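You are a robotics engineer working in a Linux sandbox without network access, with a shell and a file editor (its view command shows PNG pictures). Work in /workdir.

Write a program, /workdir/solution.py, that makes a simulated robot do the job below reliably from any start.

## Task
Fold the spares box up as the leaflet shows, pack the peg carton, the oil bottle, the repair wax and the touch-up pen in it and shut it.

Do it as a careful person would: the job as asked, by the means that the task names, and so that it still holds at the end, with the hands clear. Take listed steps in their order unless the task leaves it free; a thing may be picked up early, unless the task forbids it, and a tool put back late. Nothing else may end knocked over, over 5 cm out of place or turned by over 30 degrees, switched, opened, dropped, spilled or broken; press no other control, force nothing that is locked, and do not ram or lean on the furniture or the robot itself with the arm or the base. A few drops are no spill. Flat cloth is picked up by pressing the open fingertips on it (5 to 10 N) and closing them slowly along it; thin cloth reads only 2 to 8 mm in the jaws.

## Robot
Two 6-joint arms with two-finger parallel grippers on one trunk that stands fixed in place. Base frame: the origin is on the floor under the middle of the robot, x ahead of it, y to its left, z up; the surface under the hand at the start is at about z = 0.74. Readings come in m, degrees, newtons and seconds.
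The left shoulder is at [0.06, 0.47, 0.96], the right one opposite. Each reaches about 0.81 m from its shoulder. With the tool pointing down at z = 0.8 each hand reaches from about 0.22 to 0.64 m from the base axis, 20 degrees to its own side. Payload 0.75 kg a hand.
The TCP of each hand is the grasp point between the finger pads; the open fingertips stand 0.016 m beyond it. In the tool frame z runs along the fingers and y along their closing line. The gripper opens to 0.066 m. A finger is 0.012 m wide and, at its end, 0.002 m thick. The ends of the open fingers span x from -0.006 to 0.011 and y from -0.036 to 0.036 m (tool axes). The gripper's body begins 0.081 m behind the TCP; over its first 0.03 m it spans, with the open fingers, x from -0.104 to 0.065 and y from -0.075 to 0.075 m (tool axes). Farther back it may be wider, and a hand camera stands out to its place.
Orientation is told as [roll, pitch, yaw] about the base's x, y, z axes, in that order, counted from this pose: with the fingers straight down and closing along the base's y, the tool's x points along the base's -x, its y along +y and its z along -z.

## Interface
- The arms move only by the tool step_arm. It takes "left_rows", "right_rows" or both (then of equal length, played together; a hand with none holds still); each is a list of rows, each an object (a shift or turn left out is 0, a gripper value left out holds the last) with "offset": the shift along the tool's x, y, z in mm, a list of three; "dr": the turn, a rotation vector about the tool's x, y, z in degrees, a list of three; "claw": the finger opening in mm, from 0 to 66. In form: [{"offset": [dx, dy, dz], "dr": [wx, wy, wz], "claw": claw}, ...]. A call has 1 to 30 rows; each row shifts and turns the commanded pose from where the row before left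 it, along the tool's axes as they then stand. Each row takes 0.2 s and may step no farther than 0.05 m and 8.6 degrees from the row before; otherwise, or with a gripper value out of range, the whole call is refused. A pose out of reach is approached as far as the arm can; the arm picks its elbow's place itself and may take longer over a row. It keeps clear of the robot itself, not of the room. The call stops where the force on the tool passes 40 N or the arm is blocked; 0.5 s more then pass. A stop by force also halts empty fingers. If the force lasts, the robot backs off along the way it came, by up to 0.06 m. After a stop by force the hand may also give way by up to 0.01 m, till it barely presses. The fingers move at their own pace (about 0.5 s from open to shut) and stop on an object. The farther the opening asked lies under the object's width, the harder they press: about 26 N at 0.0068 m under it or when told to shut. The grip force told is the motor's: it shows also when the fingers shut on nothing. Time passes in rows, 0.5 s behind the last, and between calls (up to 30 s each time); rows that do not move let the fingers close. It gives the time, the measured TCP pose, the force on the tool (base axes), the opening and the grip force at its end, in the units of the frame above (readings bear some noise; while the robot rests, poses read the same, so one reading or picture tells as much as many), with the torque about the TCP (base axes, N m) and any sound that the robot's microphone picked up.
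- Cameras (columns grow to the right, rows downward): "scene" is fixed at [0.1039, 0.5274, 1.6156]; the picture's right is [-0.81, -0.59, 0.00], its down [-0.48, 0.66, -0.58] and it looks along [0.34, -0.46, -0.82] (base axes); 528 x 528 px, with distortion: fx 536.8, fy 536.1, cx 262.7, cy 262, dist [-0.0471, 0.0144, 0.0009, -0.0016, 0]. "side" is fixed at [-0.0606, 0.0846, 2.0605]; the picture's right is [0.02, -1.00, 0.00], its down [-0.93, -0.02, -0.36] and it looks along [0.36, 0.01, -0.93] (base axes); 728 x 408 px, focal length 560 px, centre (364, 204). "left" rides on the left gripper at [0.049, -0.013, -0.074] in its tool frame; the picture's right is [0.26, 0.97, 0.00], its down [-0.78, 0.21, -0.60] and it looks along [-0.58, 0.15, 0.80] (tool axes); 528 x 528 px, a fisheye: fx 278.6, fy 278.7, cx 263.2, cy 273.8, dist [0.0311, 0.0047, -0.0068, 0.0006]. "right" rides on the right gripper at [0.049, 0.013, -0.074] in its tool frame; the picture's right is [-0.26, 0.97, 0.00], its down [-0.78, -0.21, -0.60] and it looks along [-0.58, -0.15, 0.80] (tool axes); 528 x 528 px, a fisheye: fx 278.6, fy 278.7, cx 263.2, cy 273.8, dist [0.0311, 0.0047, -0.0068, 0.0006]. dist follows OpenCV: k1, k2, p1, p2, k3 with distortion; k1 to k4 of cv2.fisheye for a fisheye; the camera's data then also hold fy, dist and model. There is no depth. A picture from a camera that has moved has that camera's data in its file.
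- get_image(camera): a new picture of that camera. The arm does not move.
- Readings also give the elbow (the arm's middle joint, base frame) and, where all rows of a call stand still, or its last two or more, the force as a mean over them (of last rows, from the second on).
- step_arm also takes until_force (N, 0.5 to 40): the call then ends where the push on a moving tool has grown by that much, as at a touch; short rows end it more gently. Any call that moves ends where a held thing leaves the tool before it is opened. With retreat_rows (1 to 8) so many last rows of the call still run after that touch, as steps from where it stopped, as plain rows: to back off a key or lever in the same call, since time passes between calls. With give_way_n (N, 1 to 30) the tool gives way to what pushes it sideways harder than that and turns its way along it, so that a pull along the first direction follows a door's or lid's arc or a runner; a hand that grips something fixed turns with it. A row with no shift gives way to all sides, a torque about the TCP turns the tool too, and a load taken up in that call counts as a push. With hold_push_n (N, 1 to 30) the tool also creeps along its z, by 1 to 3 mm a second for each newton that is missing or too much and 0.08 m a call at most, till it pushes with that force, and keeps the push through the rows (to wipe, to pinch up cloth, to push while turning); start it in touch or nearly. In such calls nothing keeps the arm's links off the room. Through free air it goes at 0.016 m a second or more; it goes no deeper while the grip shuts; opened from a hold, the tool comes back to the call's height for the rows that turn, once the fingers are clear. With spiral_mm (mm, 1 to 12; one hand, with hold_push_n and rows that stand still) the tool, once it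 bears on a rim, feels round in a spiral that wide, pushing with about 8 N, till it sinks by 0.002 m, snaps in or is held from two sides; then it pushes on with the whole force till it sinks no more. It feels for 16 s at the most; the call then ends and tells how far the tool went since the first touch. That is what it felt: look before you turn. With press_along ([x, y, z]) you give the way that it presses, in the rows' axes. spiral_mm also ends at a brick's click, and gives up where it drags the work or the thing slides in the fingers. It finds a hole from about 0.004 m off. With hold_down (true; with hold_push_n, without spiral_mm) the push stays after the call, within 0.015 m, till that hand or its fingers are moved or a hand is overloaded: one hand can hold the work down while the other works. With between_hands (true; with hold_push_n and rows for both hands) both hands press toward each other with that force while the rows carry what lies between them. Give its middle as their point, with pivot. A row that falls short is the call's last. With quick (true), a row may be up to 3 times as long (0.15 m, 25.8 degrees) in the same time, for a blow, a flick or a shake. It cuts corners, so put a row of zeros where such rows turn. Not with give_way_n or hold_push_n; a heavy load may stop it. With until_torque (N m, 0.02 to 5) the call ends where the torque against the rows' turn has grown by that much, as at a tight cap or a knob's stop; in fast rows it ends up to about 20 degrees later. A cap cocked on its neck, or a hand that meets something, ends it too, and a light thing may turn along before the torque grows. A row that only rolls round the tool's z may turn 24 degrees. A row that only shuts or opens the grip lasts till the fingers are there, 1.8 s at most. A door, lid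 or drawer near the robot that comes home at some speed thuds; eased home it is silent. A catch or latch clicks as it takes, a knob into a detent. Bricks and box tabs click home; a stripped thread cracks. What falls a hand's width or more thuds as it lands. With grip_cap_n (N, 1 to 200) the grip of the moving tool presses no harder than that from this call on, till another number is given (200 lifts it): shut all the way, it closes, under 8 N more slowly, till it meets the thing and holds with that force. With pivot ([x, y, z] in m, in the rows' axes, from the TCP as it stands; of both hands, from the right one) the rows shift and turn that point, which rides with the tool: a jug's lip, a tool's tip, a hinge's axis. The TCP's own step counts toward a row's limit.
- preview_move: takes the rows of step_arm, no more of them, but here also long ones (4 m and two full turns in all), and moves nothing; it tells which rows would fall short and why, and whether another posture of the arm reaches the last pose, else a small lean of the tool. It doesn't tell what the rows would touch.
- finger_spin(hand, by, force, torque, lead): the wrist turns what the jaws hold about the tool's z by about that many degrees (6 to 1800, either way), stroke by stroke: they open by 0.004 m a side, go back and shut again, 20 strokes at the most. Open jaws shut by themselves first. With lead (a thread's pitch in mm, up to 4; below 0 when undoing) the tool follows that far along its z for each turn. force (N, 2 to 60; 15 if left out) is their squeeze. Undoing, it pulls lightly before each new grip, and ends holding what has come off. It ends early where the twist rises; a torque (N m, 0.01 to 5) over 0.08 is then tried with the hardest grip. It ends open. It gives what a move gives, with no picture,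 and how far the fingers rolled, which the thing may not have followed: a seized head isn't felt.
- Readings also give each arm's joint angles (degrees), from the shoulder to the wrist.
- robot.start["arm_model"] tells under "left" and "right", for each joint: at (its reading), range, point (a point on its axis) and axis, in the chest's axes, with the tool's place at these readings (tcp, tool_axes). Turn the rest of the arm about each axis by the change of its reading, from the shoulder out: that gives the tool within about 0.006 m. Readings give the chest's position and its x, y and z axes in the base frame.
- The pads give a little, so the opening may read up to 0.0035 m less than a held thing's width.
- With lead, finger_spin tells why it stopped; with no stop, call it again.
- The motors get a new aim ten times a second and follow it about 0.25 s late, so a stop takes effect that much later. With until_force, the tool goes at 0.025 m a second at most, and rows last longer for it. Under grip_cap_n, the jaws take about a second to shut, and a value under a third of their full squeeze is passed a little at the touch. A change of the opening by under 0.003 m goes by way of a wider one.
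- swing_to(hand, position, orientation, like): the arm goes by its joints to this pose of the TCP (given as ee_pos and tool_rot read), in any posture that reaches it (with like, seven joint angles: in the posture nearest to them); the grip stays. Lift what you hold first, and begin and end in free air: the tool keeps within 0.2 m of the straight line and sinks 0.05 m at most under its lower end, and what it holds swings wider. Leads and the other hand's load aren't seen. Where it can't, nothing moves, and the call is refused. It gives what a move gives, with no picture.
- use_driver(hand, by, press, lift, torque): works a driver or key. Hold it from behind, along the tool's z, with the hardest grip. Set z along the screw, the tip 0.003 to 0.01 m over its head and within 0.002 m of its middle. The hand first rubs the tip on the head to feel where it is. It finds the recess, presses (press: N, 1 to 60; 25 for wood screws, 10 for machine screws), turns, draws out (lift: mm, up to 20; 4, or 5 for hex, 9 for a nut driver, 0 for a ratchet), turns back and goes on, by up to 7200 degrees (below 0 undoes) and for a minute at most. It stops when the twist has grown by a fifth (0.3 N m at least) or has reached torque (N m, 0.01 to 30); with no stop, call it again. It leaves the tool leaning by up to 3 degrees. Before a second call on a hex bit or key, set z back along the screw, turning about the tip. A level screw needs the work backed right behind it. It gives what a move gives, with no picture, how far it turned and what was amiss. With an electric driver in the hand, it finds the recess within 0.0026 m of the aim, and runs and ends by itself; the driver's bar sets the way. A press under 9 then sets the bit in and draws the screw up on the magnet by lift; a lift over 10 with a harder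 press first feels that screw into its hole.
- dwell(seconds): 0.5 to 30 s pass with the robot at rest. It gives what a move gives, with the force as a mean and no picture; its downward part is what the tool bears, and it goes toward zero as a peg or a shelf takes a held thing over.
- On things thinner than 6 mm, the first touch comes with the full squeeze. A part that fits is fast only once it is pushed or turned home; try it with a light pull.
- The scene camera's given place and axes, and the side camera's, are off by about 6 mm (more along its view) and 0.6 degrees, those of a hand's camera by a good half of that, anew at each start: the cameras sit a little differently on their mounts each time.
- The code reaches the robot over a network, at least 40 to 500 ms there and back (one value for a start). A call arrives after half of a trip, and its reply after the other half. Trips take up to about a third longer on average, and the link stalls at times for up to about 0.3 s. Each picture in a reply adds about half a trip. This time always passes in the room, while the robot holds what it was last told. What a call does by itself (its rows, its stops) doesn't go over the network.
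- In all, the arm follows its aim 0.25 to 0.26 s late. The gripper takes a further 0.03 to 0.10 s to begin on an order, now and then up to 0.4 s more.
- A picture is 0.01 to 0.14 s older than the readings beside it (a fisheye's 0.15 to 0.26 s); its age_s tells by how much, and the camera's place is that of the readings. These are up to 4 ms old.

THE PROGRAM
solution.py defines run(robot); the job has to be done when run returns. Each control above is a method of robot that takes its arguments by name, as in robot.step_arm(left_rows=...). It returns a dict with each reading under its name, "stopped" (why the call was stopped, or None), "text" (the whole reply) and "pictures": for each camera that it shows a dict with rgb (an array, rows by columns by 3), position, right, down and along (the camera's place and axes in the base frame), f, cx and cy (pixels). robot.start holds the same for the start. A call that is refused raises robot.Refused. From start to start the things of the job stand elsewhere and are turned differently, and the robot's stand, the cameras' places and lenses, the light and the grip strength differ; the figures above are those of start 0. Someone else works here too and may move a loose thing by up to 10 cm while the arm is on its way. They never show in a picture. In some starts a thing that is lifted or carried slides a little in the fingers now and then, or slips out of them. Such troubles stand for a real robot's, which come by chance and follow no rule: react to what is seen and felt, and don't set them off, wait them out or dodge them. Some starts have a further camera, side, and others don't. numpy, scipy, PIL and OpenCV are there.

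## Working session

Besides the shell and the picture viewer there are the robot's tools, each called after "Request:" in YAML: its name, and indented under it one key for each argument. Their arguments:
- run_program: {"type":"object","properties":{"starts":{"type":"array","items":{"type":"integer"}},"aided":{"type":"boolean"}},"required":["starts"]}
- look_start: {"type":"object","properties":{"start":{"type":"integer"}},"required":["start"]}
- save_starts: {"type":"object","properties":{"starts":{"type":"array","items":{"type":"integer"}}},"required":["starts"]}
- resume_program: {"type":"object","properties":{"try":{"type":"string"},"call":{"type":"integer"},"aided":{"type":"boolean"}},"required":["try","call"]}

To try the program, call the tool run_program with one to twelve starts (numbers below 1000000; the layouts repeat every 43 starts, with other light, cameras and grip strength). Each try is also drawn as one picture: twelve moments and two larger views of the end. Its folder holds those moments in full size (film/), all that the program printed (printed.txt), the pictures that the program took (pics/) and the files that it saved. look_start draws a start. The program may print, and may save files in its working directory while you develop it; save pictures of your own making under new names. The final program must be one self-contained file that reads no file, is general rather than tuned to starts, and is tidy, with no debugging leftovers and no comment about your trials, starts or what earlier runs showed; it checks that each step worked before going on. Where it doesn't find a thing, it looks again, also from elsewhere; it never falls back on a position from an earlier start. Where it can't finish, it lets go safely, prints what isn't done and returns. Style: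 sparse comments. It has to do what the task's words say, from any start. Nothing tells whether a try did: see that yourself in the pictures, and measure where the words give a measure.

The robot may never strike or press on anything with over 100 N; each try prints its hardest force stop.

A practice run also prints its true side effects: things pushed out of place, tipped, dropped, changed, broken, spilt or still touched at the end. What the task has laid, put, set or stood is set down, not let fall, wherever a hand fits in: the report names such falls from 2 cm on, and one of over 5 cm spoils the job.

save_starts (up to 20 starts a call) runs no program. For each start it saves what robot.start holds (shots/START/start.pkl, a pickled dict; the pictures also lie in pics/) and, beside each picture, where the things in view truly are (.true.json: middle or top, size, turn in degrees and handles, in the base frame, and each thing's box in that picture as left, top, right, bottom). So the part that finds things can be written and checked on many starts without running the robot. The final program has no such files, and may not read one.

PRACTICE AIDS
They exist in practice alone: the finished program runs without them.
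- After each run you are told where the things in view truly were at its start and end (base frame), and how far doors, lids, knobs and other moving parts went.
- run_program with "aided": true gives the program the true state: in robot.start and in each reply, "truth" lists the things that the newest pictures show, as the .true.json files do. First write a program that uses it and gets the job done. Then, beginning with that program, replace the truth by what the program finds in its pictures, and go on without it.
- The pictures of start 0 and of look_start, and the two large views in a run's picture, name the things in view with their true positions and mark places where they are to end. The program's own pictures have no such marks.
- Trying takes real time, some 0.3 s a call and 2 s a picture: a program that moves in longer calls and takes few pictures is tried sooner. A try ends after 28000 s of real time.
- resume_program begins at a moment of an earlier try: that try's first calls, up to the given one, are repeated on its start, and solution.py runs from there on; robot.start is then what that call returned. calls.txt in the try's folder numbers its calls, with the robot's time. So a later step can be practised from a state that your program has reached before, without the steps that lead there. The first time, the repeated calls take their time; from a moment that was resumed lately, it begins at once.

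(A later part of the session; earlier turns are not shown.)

```bash
cd /workdir; cat src/a_base.py src/b_box.py src/c_arm.py
```

```text
"""Fold the spares box, pack the four spares in it and shut it."""
import itertools
from dataclasses import dataclass, replace

import cv2
import numpy as np
from scipy import ndimage
from scipy.optimize import least_squares
from scipy.spatial import ConvexHull, cKDTree
from scipy.spatial.transform import Rotation

TABLE = 0.74
MM = 0.001
UP = np.array([0.0, 0.0, 1.0])


class Failed(Exception):
    """A step did not work."""


class NoRoom(Failed):
    """A hand can't get at its work where the box now stands."""


class FellShort(Failed):
    """An arm did not get to the pose it was sent to."""


def turn(vector):
    return cv2.Rodrigues(np.asarray(vector, float))[0]


def turn_between(a, b):
    return Rotation.from_matrix(a.T @ b).as_rotvec()


def rx(degrees):
    return turn(np.radians([degrees, 0, 0]))


def ry(degrees):
    return turn(np.radians([0, degrees, 0]))


def rz(degrees):
    return turn(np.radians([0, 0, degrees]))


def cos(degrees):
    return np.cos(np.radians(degrees))


def sin(degrees):
    return np.sin(np.radians(degrees))


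def norm(v):
    return np.linalg.norm(v, axis=-1)


def unit(v):
    v = np.asarray(v, float)
    return v / (norm(v)[..., None] + 1e-12)


def corners(xs, ys, zs):
    return np.array(list(itertools.product(xs, ys, zs)), float)


# The box's frame, in mm: x to the far side wall, y to the front wall, z up from the table.
CARD = 3.0
HALF_X, HALF_Y, WALL, LID = 91.5, 76.6, 48.2, 142.2


def mirrored(half):
    return half + [(-x, y) for x, y in reversed(half)]


def blank_panels():
    """Each panel's parent, crease (a point, and the way out from it) and flat outline."""
    panels = {
        'base': (None, (0, 0), (1, 0), mirrored([(91.5, -76.6), (91.5, 76.6)])),
        'front': ('base', (0, 76.6), (0, 1), mirrored([(92.5, 76.6), (92.5, 124.8)])),
        'rim': ('front', (0, 124.8), (0, 1), mirrored([(88.8, 124.8), (88.8, 131.4)])),
        'inner': ('rim', (0, 131.4), (0, 1), mirrored([(88.8, 131.4), (85.8, 175.8)])),
        'back': ('base', (0, -76.6), (0, -1), mirrored([(92.5, -124.8), (92.5, -76.6)])),
        'lid': ('back', (0, -124.8), (0, -1), mirrored([(87.7, -267), (87.7, -124.8)])),
        'flap': ('lid', (0, -267), (0, -1), mirrored([(71, -307), (82, -267)])),
    }
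    for s, tag in ((1, 'far'), (-1, 'near')):
        for name, parent, point, out, outline in (
            ('side', 'base', (91.5, 0), (1, 0), [(91.5, -73.3), (139.8, -73.3), (139.8, 73.3), (91.5, 73.3)]),
            ('front ear', f'{tag} side', (116, 73.3), (0, 1),
             [(94.5, 73.3), (137.6, 73.3), (137.6, 112.5), (127.5, 131.7), (94.5, 131.7)]),
            ('back ear', f'{tag} side', (116, -73.3), (0, -1),
             [(94.5, -127.2), (128, -127.2), (137.6, -109), (137.6, -73.3), (94.5, -73.3)]),
            ('wing', 'lid', (87.7, -195), (1, 0),
             [(87.7, -259.5), (127.2, -245), (127.2, -172), (116, -151), (104, -138), (96, -132), (87.7, -130)]),
            ('tab', 'inner', (50, 175.8), (0, 1), [(31, 175.8), (69, 175.8), (65, 178.6), (35, 178.6)]),
        ):
            panels[f'{tag} {name}'] = (parent, (s * point[0], point[1]), (s * out[0], out[1]),
                                       [(s * x, y) for x, y in outline[::s]])
    return panels


def inside(outline, points, margin=0.0):
    sides = ConvexHull(outline).equations
    return np.all(points[:, :2] @ sides[:, :2].T + sides[:, 2] <= margin, axis=1)


def grid(outline):
    ticks = [np.linspace(a, b, int((b - a) / 4) + 2) for a, b in zip(np.min(outline, 0), np.max(outline, 0))]
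    points = corners(*ticks, [0])
    return points[inside(outline, points, 1)] * MM


PANELS = blank_panels()
GRIDS = {name: grid(panel[3]) for name, panel in PANELS.items()}
SIDE = {1: 'far', -1: 'near'}


def ear(s, end):
    return f"{SIDE[s]} {'front' if end > 0 else 'back'} ear"


@dataclass
class Place:
    x: float
    y: float
    yaw: float

    @property
    def axes(self):
        return rz(self.yaw)

    def at(self, x, y, z):
        return np.array([self.x, self.y, TABLE]) + self.axes @ [x, y, z] * MM

    def local(self, point):
        return (point - [self.x, self.y, TABLE]) @ self.axes / MM

    def moved(self, x, y, yaw):
        return replace(self, x=self.x + x * MM, y=self.y + y * MM, yaw=self.yaw + yaw)


@dataclass
class Box(Place):
    folds: dict

    def folded(self, folds):
        return replace(self, folds={**self.folds, **folds})

    def frames(self):
        """For each panel, the motion from the flat blank's middle plane (m) to the base frame."""
        frames = {None: (self.axes, self.at(0, 0, CARD / 2))}
        for name, (parent, point, out, _) in PANELS.items():
            rot, shift = frames[parent]
            fold = turn(np.radians(self.folds.get(name, 0.0)) * np.array([out[1], -out[0], 0.0]))
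            pivot = np.array([*point, 0.0]) * MM
            frames[name] = (rot @ fold, shift + rot @ (pivot - fold @ pivot))
        return frames

    def on(self, panel, x, y, z=0.0):
        rot, shift = self.frames()[panel]
        return rot @ [x, y, z] * MM + shift

    def raised(self, *but):
        """What a hand has to keep clear of: the raised card, but for the named panels."""
        if self.folds.get('inner', 0) > 70:
            but += ('near front ear', 'far front ear')
        points = self.points(*but)
        return cKDTree(points[points[:, 2] > TABLE + 0.012]), 0.009

    def points(self, *but):
        return np.vstack([GRIDS[name] @ rot.T + shift for name, (rot, shift) in self.frames().items()
                          if name and name not in but])

    def marks(self):
        points = self.local(self.points())[::15] * MM
        return points, np.zeros(len(points), int)


def block(x, y, z):
    return corners(*(np.linspace(a, b, int((b - a) / step) + 1) for (a, b), step in zip((x, y, z), (4.5, 4.5, 7))))


def disc(radius, z):
    points = block((-radius, radius), (-radius, radius), z)
    return points[norm(points[:, :2]) < radius + 1]


SIZES = {'peg carton': (66, 44, 26), 'oil bottle': (82, 34, 26), 'repair wax': (52, 52, 23), 'touch-up pen': (92, 19, 17)}
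# The parts of each spare, with their colours. The very first colour tells it from other things.
LOOKS = {
    'peg carton': {('blue', 'paper'): block((-31, 31), (-20, 20), (3, 24)), ('paper',): block((-31, 31), (-20, 9), (26, 26))},
    'oil bottle': {('amber', 'brown', 'paper'): block((-39, 22), (-14, 14), (4, 22)),
                   ('black',): block((27, 41), (-7, 7), (6, 20)), ('paper',): block((-34, 16), (-11, 4), (26, 26))},
    'repair wax': {('gold', 'paper'): disc(24, (3, 21)), ('paper',): block((-14, 14), (-10, 10), (23, 23))},
    'touch-up pen': {('orange',): block((-44, 15), (-7, 7), (5, 12)), ('brown',): block((19, 44), (-7, 7), (5, 12))},
}


@dataclass
class Spare(Place):
    name: str
    floor: float = 0.0

    def marks(self):
        parts = list(LOOKS[self.name].values())
        return (np.vstack(parts) + self.floor * UP) * MM, np.repeat(np.arange(len(parts)), [len(part) for part in parts])

    def points(self):
        return self.marks()[0] @ self.axes.T + self.at(0, 0, 0)
TIP = np.array([0.0025, 0.0, 0.016])
UPPER_ARM = np.array([0.0595, 0.0, 0.3])
FOREARM, HAND, REACH = 0.3, 0.1998, 0.601
LOW = np.radians([-170, -100, 12, -168, -100, -168])
HIGH = np.radians([170, 67.5, 172, 168, 121, 168])
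STIFFNESS = np.array([55, 265, 240, 40, 125, 10.0])
FRICTION = np.radians([0.2, 0.92, 0.45, 0.25, 0.3, 0.3])
SAG = np.radians([0, 0.3, 0, 0, 0.15, 0])
DOWN = np.diag([-1.0, 1.0, -1.0])
OPEN = 66.0


def hand_parts(side, claw):
    """Convex parts of a hand, from the middle between its fingertips."""
    finger = np.vstack([corners((-3, 8), (0, 2.2), [16]), corners((-20, 16), (3, 18), [-20]),
                        corners((-31, 25), (6, 27), [-50]), corners((-22, 17), (7, 27), [-78])]) + [0, claw / 2, 0]
    parts = [
        finger, finger * [1, -1, 1],
        corners((-20, 15), (-75, 75), (-103, -79)),
        corners((-35, 20), (-25, 25), (-135, -100)),
        corners((-70, -30), (-12, 12), (-130, -110)),
        np.array([[x, y, z] for x, z in ((-117, -118), (-100, -91), (-62, -110), (-78, -138)) for y in (-22, 22)]),
        corners((40, 65), (-13 * side - 11, -13 * side + 11), (-97, -74)),
        np.array([[34 * cos(a), 34 * sin(a), z] for a in range(0, 360, 45) for z in (-135, -222)]),
    ]
    return [part * MM - TIP for part in parts]


@dataclass
class Way:
    """A waypoint of the fingertips; what is left out stays as it was."""
    at: np.ndarray = None
    axes: np.ndarray = None
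    claw: float = None
    push: tuple = (0, 0, 0)
    rows: int = 1
    pace: float = 30
    by_joints: np.ndarray = None


class Arm:
    def __init__(self, name, reading):
        self.name = name
        self.side = 1 if name == 'left' else -1
        self.shoulder = np.array([0.06, 0.47 * self.side, 0.96])
        self.error = np.zeros(6)
        self.claw = OPEN
        self.read(reading)
        self.take_over()

    def read(self, reading):
        s, name = self.side, self.name
        self.tcp = np.array(reading[f'{name}_ee_pos'])
        self.tool = Rotation.from_euler('xyz', reading[f'{name}_tool_rot'], degrees=True).as_matrix() @ DOWN
        self.angles = np.radians(np.delete(reading[f'{name}_joint angles'], 2)) * [-s, 1, 1, -s, 1, -s]
        self.width = reading[f'{name}_grip_width'] / MM
        self.force = np.array(reading[f'{name}_force'])

    def take_over(self):
        """Go on from the measured pose."""
        self.command = (self.tcp, self.tool)
        self.joints = self.angles + self.error
        self.slack = np.zeros(6)
        self.trim = np.zeros(6)
        self.push = np.zeros(3)

    def forward(self, q):
        frames = [rz(np.degrees(q[0]))]
        for axis, angle in zip((ry, ry, rz, ry, rz), np.degrees(q[1:])):
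            frames.append(frames[-1] @ axis(angle))
        elbow = self.shoulder + frames[1] @ UPPER_ARM
        wrist = elbow + frames[2][:, 2] * FOREARM
        tip = wrist + frames[5] @ (TIP + HAND * UP)
        axes = np.array([frame[:, k] for frame, k in zip(frames, (2, 1, 1, 2, 1, 2))])
        levers = np.cross(axes, tip - [self.shoulder, self.shoulder, elbow, wrist, wrist, wrist])
        return tip, frames[5], levers

    def inverse(self, tip, axes, like):
        """The joint angles nearest to the given ones, or None."""
        d = tip - axes @ (TIP + HAND * UP) - self.shoulder
        upper, far = norm(UPPER_ARM), norm(d)
        if far > REACH:
            return None
        slope = np.arctan2(np.hypot(d[0], d[1]), d[2])
        q0 = np.arctan2(d[1], d[0])
        q1 = slope - np.arccos((upper ** 2 + far ** 2 - FOREARM ** 2) / (2 * upper * far))
        q1 -= np.arctan2(UPPER_ARM[0], UPPER_ARM[2])
        q2 = slope + np.arccos((FOREARM ** 2 + far ** 2 - upper ** 2) / (2 * FOREARM * far)) - q1
        w = (rz(np.degrees(q0)) @ ry(np.degrees(q1 + q2))).T @ axes
        options = [np.array([q0, q1, q2, np.arctan2(s * w[1, 2], s * w[0, 2]), s * np.arccos(np.clip(w[2, 2], -1, 1)),
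                             np.arctan2(s * w[2, 1], -s * w[2, 0])]) for s in (1, -1)]
        options = [q for q in options if np.all(q > LOW) and np.all(q < HIGH)]
        return min(options, key=lambda q: norm(q - like), default=None)

    def pose(self, error=None):
        """Where the fingertips truly are, and the hand's axes."""
        told, told_axes, _ = self.forward(self.angles)
        tip, axes, _ = self.forward(self.angles + (self.error if error is None else error))
        return tip + self.tcp + self.tool @ TIP - told, axes @ told_axes.T @ self.tool

    def aim(self):
        return self.forward(self.joints)[:2]

    def path(self, ways, q=None, claw=None):
        """Joint angles, opening and push for each row, or None where the arm can't follow."""
        q, claw, push = self.joints if q is None else q, self.claw if claw is None else claw, self.push
        steps = []
        for way in ways:
            q0, (tip, axes, _) = q, self.forward(q)
            claw = claw if way.claw is None else way.claw
            if way.by_joints is not None:
                poses = [self.forward(q0 + (way.by_joints - q0) * t) for t in np.linspace(0, 1, 7)]
                shift = 6 * max(norm(a[0] - b[0]) for a, b in zip(poses, poses[1:]))
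                spin = 6 * max(norm(turn_between(a[1], b[1])) for a, b in zip(poses, poses[1:]))
                spin = max(spin, np.abs(way.by_joints - q0).max() / 2)
            else:
                line = np.zeros(3) if way.at is None else way.at - tip
                twist = np.zeros(3) if way.axes is None else turn_between(axes, way.axes)
                shift, spin = norm(line), norm(twist)
            count = int(np.ceil(max(way.rows, shift / MM / way.pace, np.degrees(spin) / 6.5)))
            for t in np.arange(1, count + 1) / count:
                if way.by_joints is not None:
                    q = q0 + (way.by_joints - q0) * t
                else:
                    before, q = q, self.inverse(tip + line * t, axes @ turn(twist * t), q)
                    if q is None or np.abs(q - before).max() > 0.6:
                        return None
                steps.append((q, claw, push + (way.push - push) * t))
            push = np.array(way.push, float)
        return steps

    def row(self, last, q, push, limits=(np.inf, np.inf)):
        """The row from one commanded pose to the next, which makes up for the joints' softness and errors."""
        tip, axes, _ = self.forward(q - self.error - SAG + self.forward(q)[2] @ push / STIFFNESS)
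        shift, twist = last[1].T @ (tip - axes @ TIP - last[0]), turn_between(last[1], axes)
        share = 1 / max(1, norm(shift) / limits[0], np.degrees(norm(twist)) / limits[1])
        return ({'offset': (shift * share / MM).tolist(), 'dr': np.degrees(twist * share).tolist()},
                (last[0] + last[1] @ shift * share, last[1] @ turn(twist * share)))

    def rows(self, steps):
        rows = []
        for i, (q, claw, push) in enumerate(steps):
            self.slack = np.clip(self.slack + (q - self.joints) / np.radians(0.25), -1, 1) * (i < len(steps) - 1)
            self.joints, self.claw, self.push = q, claw, push
            row, self.command = self.row(self.command, q + FRICTION * self.slack + self.trim, push, (0.049, 8.5))
            rows.append({**row, 'claw': float(claw)})
        return rows
```

```bash
cd /workdir; cat src/g_hands.py src/h_steps.py
```

```text
FRONT = ('front', 'rim', 'inner', 'near tab', 'far tab')


class Hands:
    """What the steps have in common: how the hands hold, touch, leave and look at the box."""

    def __init__(self, robot):
        self.rig = Rig(robot)
        self.left, self.right = self.rig.arms
        self.eyes = Eyes(self.rig)
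        self.move = self.rig.move
        self.table = None
        self.spares = {}

    @property
    def box(self):
        return self.eyes.box

    def begin(self, arm, plans, *others):
        return self.rig.begin(arm, list(plans), self.box.raised()[0], *others)

    def hand(self, arm, lean, tilt=0, spin=0):
        """Axes of a hand that leans to its own side, tilts to the far side and closes along the box's x."""
        return self.box.axes @ ry(tilt) @ rx(-arm.side * lean) @ rz(spin - arm.side * 90) @ DOWN

    def corner(self, axes, claw=0, toward=(0, 0, 0)):
        """From the lowest corner of the fingertip that lies that way to the middle between the tips."""
        return (axes[:, 0] * np.clip(axes[2, 0] * 20, -1, 1) * 5.5
                - axes[:, 1] * np.sign(axes[:, 1] @ self.box.axes @ toward) * claw / 2) * MM

    def touch(self, axes, box, panel, x, y, force=0.0, claw=0, finger=0):
        """A finger (or both, shut) at the outside of a panel, its tip over the given point of it."""
        rot = box.frames()[panel][0]
        points = FINGERS[FINGERS[:, 1] * finger >= 0] @ axes.T @ rot / MM + [x, y, 0]
        tip = box.on(panel, x, y, -CARD / 2 - points[inside(PANELS[panel][3], points, 1), 2].max())
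        return Way(tip - axes[:, 1] * finger * claw / 2 * MM, axes, claw, rot[:, 2] * force)

    def swing(self, axes, claw, pivot, out, radius, angle, inward=0.0, onward=0.0):
        """A fingertip at a panel that stands at that angle about a crease, pushing toward and round it."""
        radial, tangent = np.array(out) * cos(angle) + UP * sin(angle), UP * cos(angle) - np.array(out) * sin(angle)
        return Way(self.box.at(*(pivot + radial * radius)) + self.corner(axes, claw, out), axes, claw,
                   self.box.axes @ (onward * tangent - inward * radial), pace=10)

    def holds(self, arm, spots, force=15, leans=(36, 43, 28, 50), spins=(0,), height=CARD):
        plans = []
        for (x, y), spin, lean, tilt in itertools.product(spots, spins, leans, (0, -10, -20, 10, -30)):
            axes = self.hand(arm, lean, tilt, spin)
            spot = self.box.at(x, y, height) + self.corner(axes)
            plans.append([Way(spot + 0.03 * UP, axes, 0), Way(spot, pace=8), Way(push=-force * UP, rows=2)])
        return plans

    def clear_of(self, holds):
        """The raised card, but for the front wall where that is what the hand is to hold."""
        at_front = abs(self.box.local(holds[0][1].at)[1] - HALF_Y) < 15
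        return self.box.raised(*FRONT * int(at_front))

    def press(self, arm, holds, *others):
        self.move({arm: self.begin(arm, holds, self.clear_of(holds), *others)})

    def work(self, arm, plans, holds):
        """Hold the card down with the other hand, where it leaves room, and bring this one to its work."""
        rig, holder, best = self.rig, self.rig.other(arm), (-1, None)
        for own, _, steps in itertools.islice(rig.ranked(arm, plans()), 6):
            swept = rig.swept(arm, steps)
            for room, _, _ in rig.options(holder, holds, swept, self.clear_of(holds)):
                best = max(best, (min(own, room), swept), key=lambda option: option[0])
                if room > min(own, 0.005):
                    break
            if best[0] >= min(own, 0.005):
                break
        if best[1] is None:
            raise NoRoom('the hands have no room side by side')
        self.make_way(arm)
        self.press(holder, holds, best[1])
        self.eyes.glance(arm)
        return self.begin(arm, plans())

    def leave(self, *arms):
        """Ease off, let go and draw the hands up."""
        plan = {}
        for arm in arms:
            tip, axes = arm.pose()
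            let_go = [Way(claw=min(arm.width + 24, OPEN), rows=3)] if arm.width > arm.claw + 1.2 else []
            if not let_go and tip[2] > TABLE + 0.065:
                continue
            arm.trim = np.zeros(6)
            home = unit(arm.shoulder - tip)
            for start, way in itertools.product((tip, tip + 0.004 * home, arm.aim()[0]), (UP, UP - axes[:, 2], UP + home)):
                ways = [Way(start, rows=2), *let_go, Way(start + way / way[2] * 0.02, pace=10),
                        Way(start + way / way[2] * max(0.02, TABLE + 0.075 - start[2]))]
                if arm.path(ways):
                    plan[arm] = ways
                    break
        if plan:
            self.move(plan)

    def views(self, arm, distances):
        return [[Way(self.box.at(x, y * arm.side, z), self.hand(arm, lean, tilt), OPEN)]
                for z, y, x, tilt, lean in itertools.product((125, 170, 215), distances, (-10, -50), (0, -15), (20, 32))]

    def make_way(self, arm):
        self.begin(arm, self.views(arm, (150, 180)), (self.box.raised()[0], 0.03))

    def inspect(self):
        """Take the hands off the box and see where it is and how its panels stand."""
        for tries in (2, 1, 0):
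            try:
                self.leave(*self.rig.arms)
                for arm in sorted(self.rig.arms, key=lambda arm: -arm.tcp[2], reverse=tries == 1):
                    self.make_way(arm)
                return self.eyes.look()
            except Failed:
                if not tries:
                    raise


class Folder(Hands):
    """The single moves of the folding."""

    def drag(self, spots, goal):
        """Press on the flat card and slide it to the goal; it takes two hands to turn it."""
        start, plan = self.box, {}
        line = [Place(*place) for place in np.linspace((start.x, start.y, start.yaw), goal, 13)]
        for arm, options in spots.items():
            on_table = [spot for spot in options if start.at(*spot, 0)[0] > self.table.near + 0.03
                        and min(place.at(*spot, 0)[1] for place in line) > self.table.right + 0.02]
            plans = self.holds(arm, on_table, 7, (30, 40, 20) if arm is self.left else (0, 10, 20, 30))
            for ways in plans:
                path = [place.at(*start.local(ways[1].at)) for place in line]
                ways += [Way(b, push=4 * unit(b - a) - 7 * UP) for a, b in zip(path, path[1:])]
            ways = self.begin(arm, plans)
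            self.move({arm: ways[:2]})
            plan[arm] = ways[2:]
        self.eyes.expect({}, goal)
        self.move(plan)
        self.catch_up(*spots)

    def catch_up(self, *arms):
        for _ in range(3):
            if max(norm((arm.aim()[0] - arm.pose()[0])[:2]) for arm in arms) < 0.004:
                break
            for arm in arms:
                self.rig.correct(arm, np.eye(3)[:2], 2)
            self.move({arm: [Way(push=arm.push)] for arm in arms})

    def square_up(self, goal):
        if abs(self.box.yaw - goal[2]) < 4 or self.box.y > goal[1] + 0.05:
            self.drag({self.right: [(0, -55)]}, (*goal[:2], self.box.yaw))
        else:
            self.drag({self.left: [(0, 145), (0, 110)], self.right: [(0, -215), (60, -200), (60, -160)]}, goal)

    def shift(self, s, place):
        """Take the tray by a side wall, which also sets that wall upright, and slide it to the given place."""
        R, name, plans = self.right, f'{SIDE[s]} side', []
        spot, end = self.box.on(name, s * 116, -10), Place(*place).at(s * HALF_X, -10, 26)
        for lean in (15, 25, 5, 35):
            axes = self.hand(R, lean, -4 * s)
            plans.append([Way(spot + 0.045 * UP, axes, 40), Way(spot, pace=12), Way(claw=0, rows=5),
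                          Way(end, rz(place[2] - self.box.yaw) @ axes, rows=3, pace=12), Way(rows=2),
                          Way(claw=40, rows=3), Way(end + 0.06 * UP)])
        ways = self.begin(R, plans, self.box.raised(*set(NAMES) - set(family('lid'))))
        self.eyes.expect({name: 86} if name in self.eyes.doubts else {}, place)
        self.move({R: ways[:-2]})
        self.catch_up(R)
        self.move({R: ways[-2:]})

    def ease_side(self, s):
        """Hold a side wall flat and raise the blank's other edge, so that the crease between takes a set."""
        arm = self.right if s < 0 else self.left
        holder, out, reach = self.rig.other(arm), (-s, 0, 0), 2 * HALF_X + WALL
        flat = self.box.folds[f'{SIDE[-s]} side'] < 6
        force = 7 if flat else 4

        def plans():
            for scoop, lean in itertools.product((8, 5), (28, 20, 36, 12, 44)):
                def at(*stage):
                    return self.swing(self.hand(arm, lean, -s * scoop), OPEN, np.array([s * HALF_X, 0, -1]), out, *stage)
                outside = at(reach + 7, 0)
                ways = [replace(outside, at=outside.at + 0.03 * UP)]
                for top in (24, 45)[not flat:]:
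                    ways += [replace(outside, pace=6), replace(at(reach, 0, force), rows=5),
                             replace(at(reach, 0, force), rows=2),
                             *[at(reach, angle, force, 1.2) for angle in (1, 2, *np.linspace(4, top, top // 4))],
                             *[replace(at(reach, angle, force * 0.6), pace=20) for angle in range(top - 8, 7, -8)],
                             replace(at(reach + 8, 6), rows=3)]
                yield ways
        ways = self.work(arm, plans, self.holds(holder, [(s * 112, 0), (s * 112, 25 * holder.side)]))
        self.eyes.expect({'near side': 15, 'far side': 15 * (s > 0)})
        self.move({arm: ways, holder: [Way(push=holder.push, rows=5),
                                       Way(push=holder.push + self.box.axes @ out * force / 2, rows=5)]})

    def crease(self, arm, ways, seconds, folds):
        """Hold the fold at its deepest for a while: the last four waypoints let it spring back."""
        self.eyes.expect(folds)
        self.move({arm: ways[:-4]})
        self.rig.dwell(seconds)
        self.move({arm: ways[-4:]})

    def fold_side(self, s):
        R, name = self.right, f'{SIDE[s]} side'

        def plans():
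            rest = self.box.folds[name]
            first = max(rest - 18, 0)
            for scoop, lean in itertools.product((14, 8, 4, 0, -5) if rest > 18 else (14, 8, 4), (28, 20, 36, 12, 44)):
                def at(*stage):
                    return self.swing(self.hand(R, lean, s * scoop), OPEN, np.array([s * HALF_X, -8, 0]), (s, 0, 0), *stage)
                outside = at(WALL * cos(rest - first) + 9, first)
                yield [replace(outside, at=outside.at + 0.035 * UP), replace(outside, pace=6),
                       replace(at(44, first, 3), rows=3),
                       *[at(np.interp(angle, (0, 45), (43, 35)), angle, np.interp(angle, (20, 60), (3, 0)),
                            np.interp(angle, (0, 30, 120, 140), (2, 5, 7, 9)))
                         for angle in np.linspace(first + 7, 141, 19)],
                       replace(at(38, 100), rows=3), at(40, 70), at(45, 50), Way(at(45, 50).at + 0.05 * UP)]
        self.crease(R, self.work(R, plans, self.holds(self.left, [(0, 30), (-20, 45)])), 15, {name: 82})

    def ear_holds(self, arm, end):
        return self.holds(self.rig.other(arm), [(0, -30 * end), (-20, -45 * end), (0, 0)], 18, spins=(0, 90, -90))

    def fold_ear(self, s, end):
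        """Start low and far out on the ear, so that it gives way before its side wall does."""
        arm = self.left if end > 0 else self.right
        side, name = f'{SIDE[s]} side', ear(s, end)

        def plans():
            first = self.box.folds[name] - 16
            for (scoop, late), lean in itertools.product(((8, 8), (3, 3), (2, -8)), (25, 18, 32, 10, 40, 47)):
                def at(angle, force=0.0):
                    box = self.box.folded({name: angle, side: np.interp(angle, (0, 30), (self.box.folds[side], 90))})
                    return self.touch(self.hand(arm, lean, s * np.interp(angle, (30, 110), (scoop, late))), box, name,
                                      s * np.interp(angle, (40, 100), (106, 114)),
                                      end * np.interp(angle, (30, 110), (117, 111)), force, 30, s * arm.side)
                outside = at(first)
                yield [replace(outside, at=outside.at + 0.05 * UP), replace(outside, pace=12),
                       *[at(angle, np.interp(angle, (-20, 10, 130), (0, 2, 4)))
                         for angle in np.linspace(first + 8, 138, 17)],
                       replace(at(100), rows=2), at(75), at(58), Way(at(58).at + 0.06 * UP)]
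        self.crease(arm, self.work(arm, plans, self.ear_holds(arm, end)), 4, {side: 75, name: 80})

    def pinch_ear(self, s, end):
        """Push an ear on over with one finger and pinch it toward its side wall, which the other finger backs."""
        arm = self.left if end > 0 else self.right
        side, name = f'{SIDE[s]} side', ear(s, end)

        def plans():
            box, inward, first = self.box.folded({side: 90}), -s * self.box.axes[:, 0], self.box.folds[name] - 18
            for lean, tilt in itertools.product((25, 18, 32, 10, 40, 47), (0, -5)):
                def at(angle, pushing=False):
                    force = pushing * np.interp(angle, (first + 8, 120, 150), (0, 4, 7))
                    way = self.touch(axes, box.folded({name: angle}), name, s * 110, end * 114, force, 0,
                                     np.sign(axes[:, 1] @ inward))
                    claw = HALF_X + CARD / 2 - s * box.local(way.at)[0] + np.interp(angle, (80, 120, 140), (32, 18, 0))
                    return replace(way, at=way.at - inward * claw / 2 * MM, claw=min(claw, OPEN),
                                   push=way.push - inward * (way.push @ inward) * (90 < angle < 135))
                axes = self.hand(arm, lean, tilt)
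                yield [replace(at(first), at=at(first).at - 0.045 * axes[:, 2]), replace(at(first), pace=12),
                       *[at(angle, True) for angle in np.linspace(first + 8, 156, 14)],
                       replace(at(125), rows=3), replace(at(100), rows=2), at(70), Way(at(70).at - 0.05 * axes[:, 2])]
        holds = self.wall_holds() if self.box.folds['inner'] > 70 else self.ear_holds(arm, end)
        self.crease(arm, self.work(arm, plans, holds), 4, {name: 92})

    def ease_front(self):
        """Hold the front wall flat and tip the tray up by a side wall, so that the front crease takes a set."""
        R, pivot = self.right, np.array([0, HALF_Y, 0])

        def plans():
            grip, loose = np.array([HALF_X + 1, -12, 29]), self.box.on('far side', 119, -12)
            for lean, tilt in itertools.product((38, 30, 22, 46), (-4, -8)):
                def at(angle, force):
                    return Way(self.box.at(*(pivot + rx(-angle) @ (grip - pivot))), self.hand(R, lean - angle, tilt), 0,
                               self.box.axes @ rx(-angle) @ UP * force, pace=10)
                yield [Way(loose + 0.04 * UP, self.hand(R, lean, tilt), 44), Way(loose, pace=12), replace(at(0, 0), rows=5),
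                       *[at(angle, min(angle / 4, 3.5)) for angle in range(3, 40, 6)], replace(at(42, 3.5), rows=10),
                       *[at(angle, 0) for angle in (30, 20, 10, 2)], Way(loose, claw=44, rows=3)]
        ways = self.work(R, plans, self.holds(self.left, [(0, 108)]))
        self.eyes.expect({'front': 20, 'far side': 85})
        self.move({R: ways})

    def roll_front(self):
        """Raise the front wall, roll its top over with one finger and squeeze its two layers together."""
        L, R = self.left, self.right

        def plans():
            _, y, z = self.box.local(self.box.on('inner', 0, 176, -1.5))
            # y and z of the inner fingertip, opening, lean, push along y and z
            stages = [(y + 14, z + 25, 0, 30, 0, 0), (y + 12, max(z - 16, 4), 0, 30, 0, 0),
                      (y - 6, max(z - 12, 7), 0, 30, -2, 0), (158, 32, 0, 30, -2, 1), (135, 60, 0, 28, -3, 1.5)]
            if z > 60:
                stages = [(165, 90, 0, 28, 0, 0), (160, 50, 0, 28, 0, 0), (115, 45, 0, 26, -2, 0), (100, 58, 10, 24, -3, 0)]
            stages += [(105, 78, 20, 22, -3, 1)] * int(z <= 60)
            stages += [(80, 84, 46, 14, -3.5, 0), (62, 82, 46, 10, -4.5, -2.5), (50, 74, 46, 8, -4, -5),
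                       (43, 62, 46, 6, -2, -8), (42, 50, 46, 4, -1, -11), (45, 38, 44, 3, 0, -12), (50, 27, 30, 2, 0, -11),
                       (54, 18, 25, 1, 0, -10), (56, 11, 23, 0, 0, -7), (74, 11, 0, 0, 0, -6)]
            if z < 10:
                stages = [(56, 70, 36, 0, 0, 0), (56, 18, 36, 0, 0, 0), (74, 18, 0, 0, 0, 0)]
            for tilt, spin in itertools.product((-20, -28, -12, -34), (-90, 90)):
                ways = []
                for y, z, claw, lean, *push in stages:
                    axes = self.hand(L, lean, tilt, spin)
                    ways.append(Way(self.box.at(-8, y, z) + self.corner(axes, claw, (0, -1, 0)), axes, claw,
                                    self.box.axes @ [0, *push], rows=3, pace=10))
                yield ways
        ways = self.work(L, plans, self.holds(R, [(0, -25), (15, -30)], spins=(-90, 90, 0)))
        self.eyes.expect(dict.fromkeys(FRONT[:3], 55))
        self.move({L: ways})
        for force in (4, 6, 8, 8, 8, 8):
            if L.width < 11.5:
                break
            self.move({L: [Way(push=self.box.axes @ [0, side * force, -5], rows=3) for side in (-1, 1, 1, 0)]})
        if not 5 < L.width < 11.5:
            raise Failed('the inner wall did not come home')
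        self.eyes.fix(dict.fromkeys([*FRONT[:3], 'near side', 'far side', ear(1, 1), ear(-1, 1)], 90))
        # With a lighter squeeze, stroke the tabs down to their slots.
        spot = L.pose()[0]
        self.move({L: [Way(spot, claw=7, push=-5 * UP, rows=3), Way(np.r_[spot[:2], TABLE], push=-15 * UP, rows=4),
                       Way(claw=14, push=-10 * UP, rows=3), Way(claw=30, rows=2)]})

    def lock_front(self, x):
        """Press on the wall's top, which sets the tabs in their slots."""
        self.press(self.left, self.holds(self.left, [(x, HALF_Y - 5)], 22, (20, 12, 28, 36), height=WALL + 3))
        self.rig.dwell(0.5)

    def raise_back(self):
        """Tip the tray up by its front wall while the table keeps the back wall flat."""
        R, plans = self.right, []
        pivot, grip = np.array([0, -HALF_Y, 2]), np.array([0, HALF_Y - 3.3, 16])
        for tilt, spin in itertools.product((0, -10, -20), (-90, 90)):
            def at(angle, force=0.0):
                axes = self.box.axes @ rx(angle) @ self.box.axes.T @ self.hand(R, 0, tilt, spin)
                return Way(self.box.at(*(pivot + rx(angle) @ (grip - pivot))), axes, 0, -force * UP, pace=15)
            down = replace(at(0), claw=40, pace=12)
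            above = replace(down, at=down.at + 0.055 * UP)
            plans.append([above, down, replace(at(0), rows=5), *[at(angle, 3 + angle / 25) for angle in range(6, 97, 6)],
                          replace(at(96, 7), rows=40), *[at(angle) for angle in range(90, -1, -6)],
                          replace(down, rows=3), above])
        self.begin(self.left, self.views(self.left, (240, 270)))
        ways = self.begin(R, plans)
        self.eyes.expect({'back': 38})
        self.move({R: ways})

    def wall_holds(self):
        """Stand astride the front wall, press on the box's floor and grip the wall."""
        plans = []
        for tilt, spin in itertools.product((-20, -28, -10, -34), (90, -90)):
            axes = self.hand(self.left, 0, tilt, spin)
            spot = self.box.at(0, HALF_Y - 3.3, CARD) + self.corner(axes)
            plans.append([Way(spot + 0.06 * UP, axes, 36), Way(spot + 0.004 * UP, pace=12), Way(claw=16, rows=2),
                          Way(spot, push=-15 * UP, rows=2), Way(claw=0, push=-15 * UP, rows=3)])
        return plans

    @staticmethod
    def gripping(box, name, beyond, along, slant, flip, claw=0, back=0.0):
        """Fingertips on both faces of a wing or the flap, coming from the lid's free end at a slant."""
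        _, crease, out, _ = PANELS[name]
        rot = box.frames()[name][0]
        toward, across = rot @ [-sin(slant) * (out[0] or 1), cos(slant), 0], rot[:, 2] * flip
        spot = box.on(name, crease[0] + out[0] * beyond, along if out[0] else crease[1] - beyond)
        return Way(spot - back * toward, np.stack([np.cross(across, toward), across, toward], 1), claw, pace=15)

    def bend(self, name):
        """Grip a wing or the flap and turn it about its crease."""
        s = PANELS[name][2][0]
        approaches = list(itertools.product((24, 17, 11), (s,)) if s else itertools.product((0, -15, 15), (1, -1)))

        def plans():
            rest, back = self.box.folds[name], self.box.folds['back']
            for top, approach in itertools.product((140, 128, 116), approaches):
                def at(angle, *more):
                    dip = 0 if s else np.interp(angle, (55, top), (0, back - 17))
                    box = self.box.folded({name: angle, 'back': back - dip})
                    return self.gripping(box, name, 22 if s else 11, -235, *approach, *more)
                yield [at(rest, 44, 0.04), at(rest, 44), replace(at(rest), rows=5),
                       *[at(angle) for angle in np.linspace(rest, top, 16)],
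                       at(100), at(75), replace(at(75, 24), rows=3), at(75, 24, 0.04)]
        self.crease(self.right, self.work(self.right, plans, self.wall_holds()), 4, {name: 78})

    def wring(self, name):
        """Take a standing wing between its edge and its crease, and turn it on over."""
        s = PANELS[name][2][0]

        def plans():
            first = self.box.folds[name] - 10
            for slant in (24, 17, 11):
                def at(angle, *more):
                    way = self.gripping(self.box.folded({name: angle - 90}), name, -12, -215, slant, s, *more)
                    return replace(way, at=way.at + way.axes[:, 1] * s * np.interp(angle, (60, 90), (0.012, 0.019)))
                yield [at(first, OPEN, 0.05), at(first, OPEN), replace(at(first, 28), rows=4),
                       *[at(angle, 28) for angle in np.linspace(first, 155, 15)],
                       at(130, 28), replace(at(130, OPEN), rows=3), at(110, OPEN), at(110, OPEN, 0.065)]
        self.crease(self.right, self.work(self.right, plans, self.wall_holds()), 2, {name: 95})

    def shut(self):
        """Push the lid over with one hand while the other leads the flap in behind the front wall."""
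        L, R = self.left, self.right

        def plans():
            rest = self.box.folds['back'], self.box.folds['lid']
            for lean, tilt in itertools.product((55, 45), (0, -12)):
                def at(back, lid, force):
                    axes = self.hand(R, np.interp(back + lid, (70, 160), (lean + 10, lean - 20)), tilt)
                    return self.touch(axes, self.box.folded({'back': back, 'lid': lid}), 'lid', 0, -235, force)
                stages = [*np.linspace(rest, (90, max(rest[1], 36)), 7)[1:], *np.linspace((90, max(rest[1], 42)), (90, 60), 4)]
                first = at(*rest, 0.5)
                yield [Way(first.at - 0.035 * self.box.axes[:, 1], first.axes, 0), first, *[at(*stage, 2.5) for stage in stages],
                       *[replace(at(90, lid, 3), rows=2) for lid in range(66, 91, 6)], replace(at(90, 90, 12), rows=4)]

        def finger(y, z, push=0):
            return Way(self.box.at(0, y, z), push=self.box.axes @ [0, -push, 0], rows=2, pace=10)
        ways = self.work(R, plans, self.holds(L, [(0, HALF_Y - 4)], 10, (48, 40), height=WALL + 3))
        self.eyes.expect({'back': 89, 'lid': 92, 'flap': 87})
        self.move({R: ways[:-6]})
        self.move({L: [finger(80, 60), finger(90, 90)]})
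        self.move({R: ways[-6:-5]})
        self.move({L: [finger(70, 82, 2), finger(56, 82, 4)]})
        for way, y, z in zip(ways[-5:-2], (58, 62, 68), (66, 58, 58)):
            self.move({R: [way], L: [finger(y, z, 3)]})
        self.move({L: [finger(90, 66), finger(125, 90)]})
        if R.pose()[0][2] < R.aim()[0][2] + 0.012:
            self.move({R: ways[-2:]})
```

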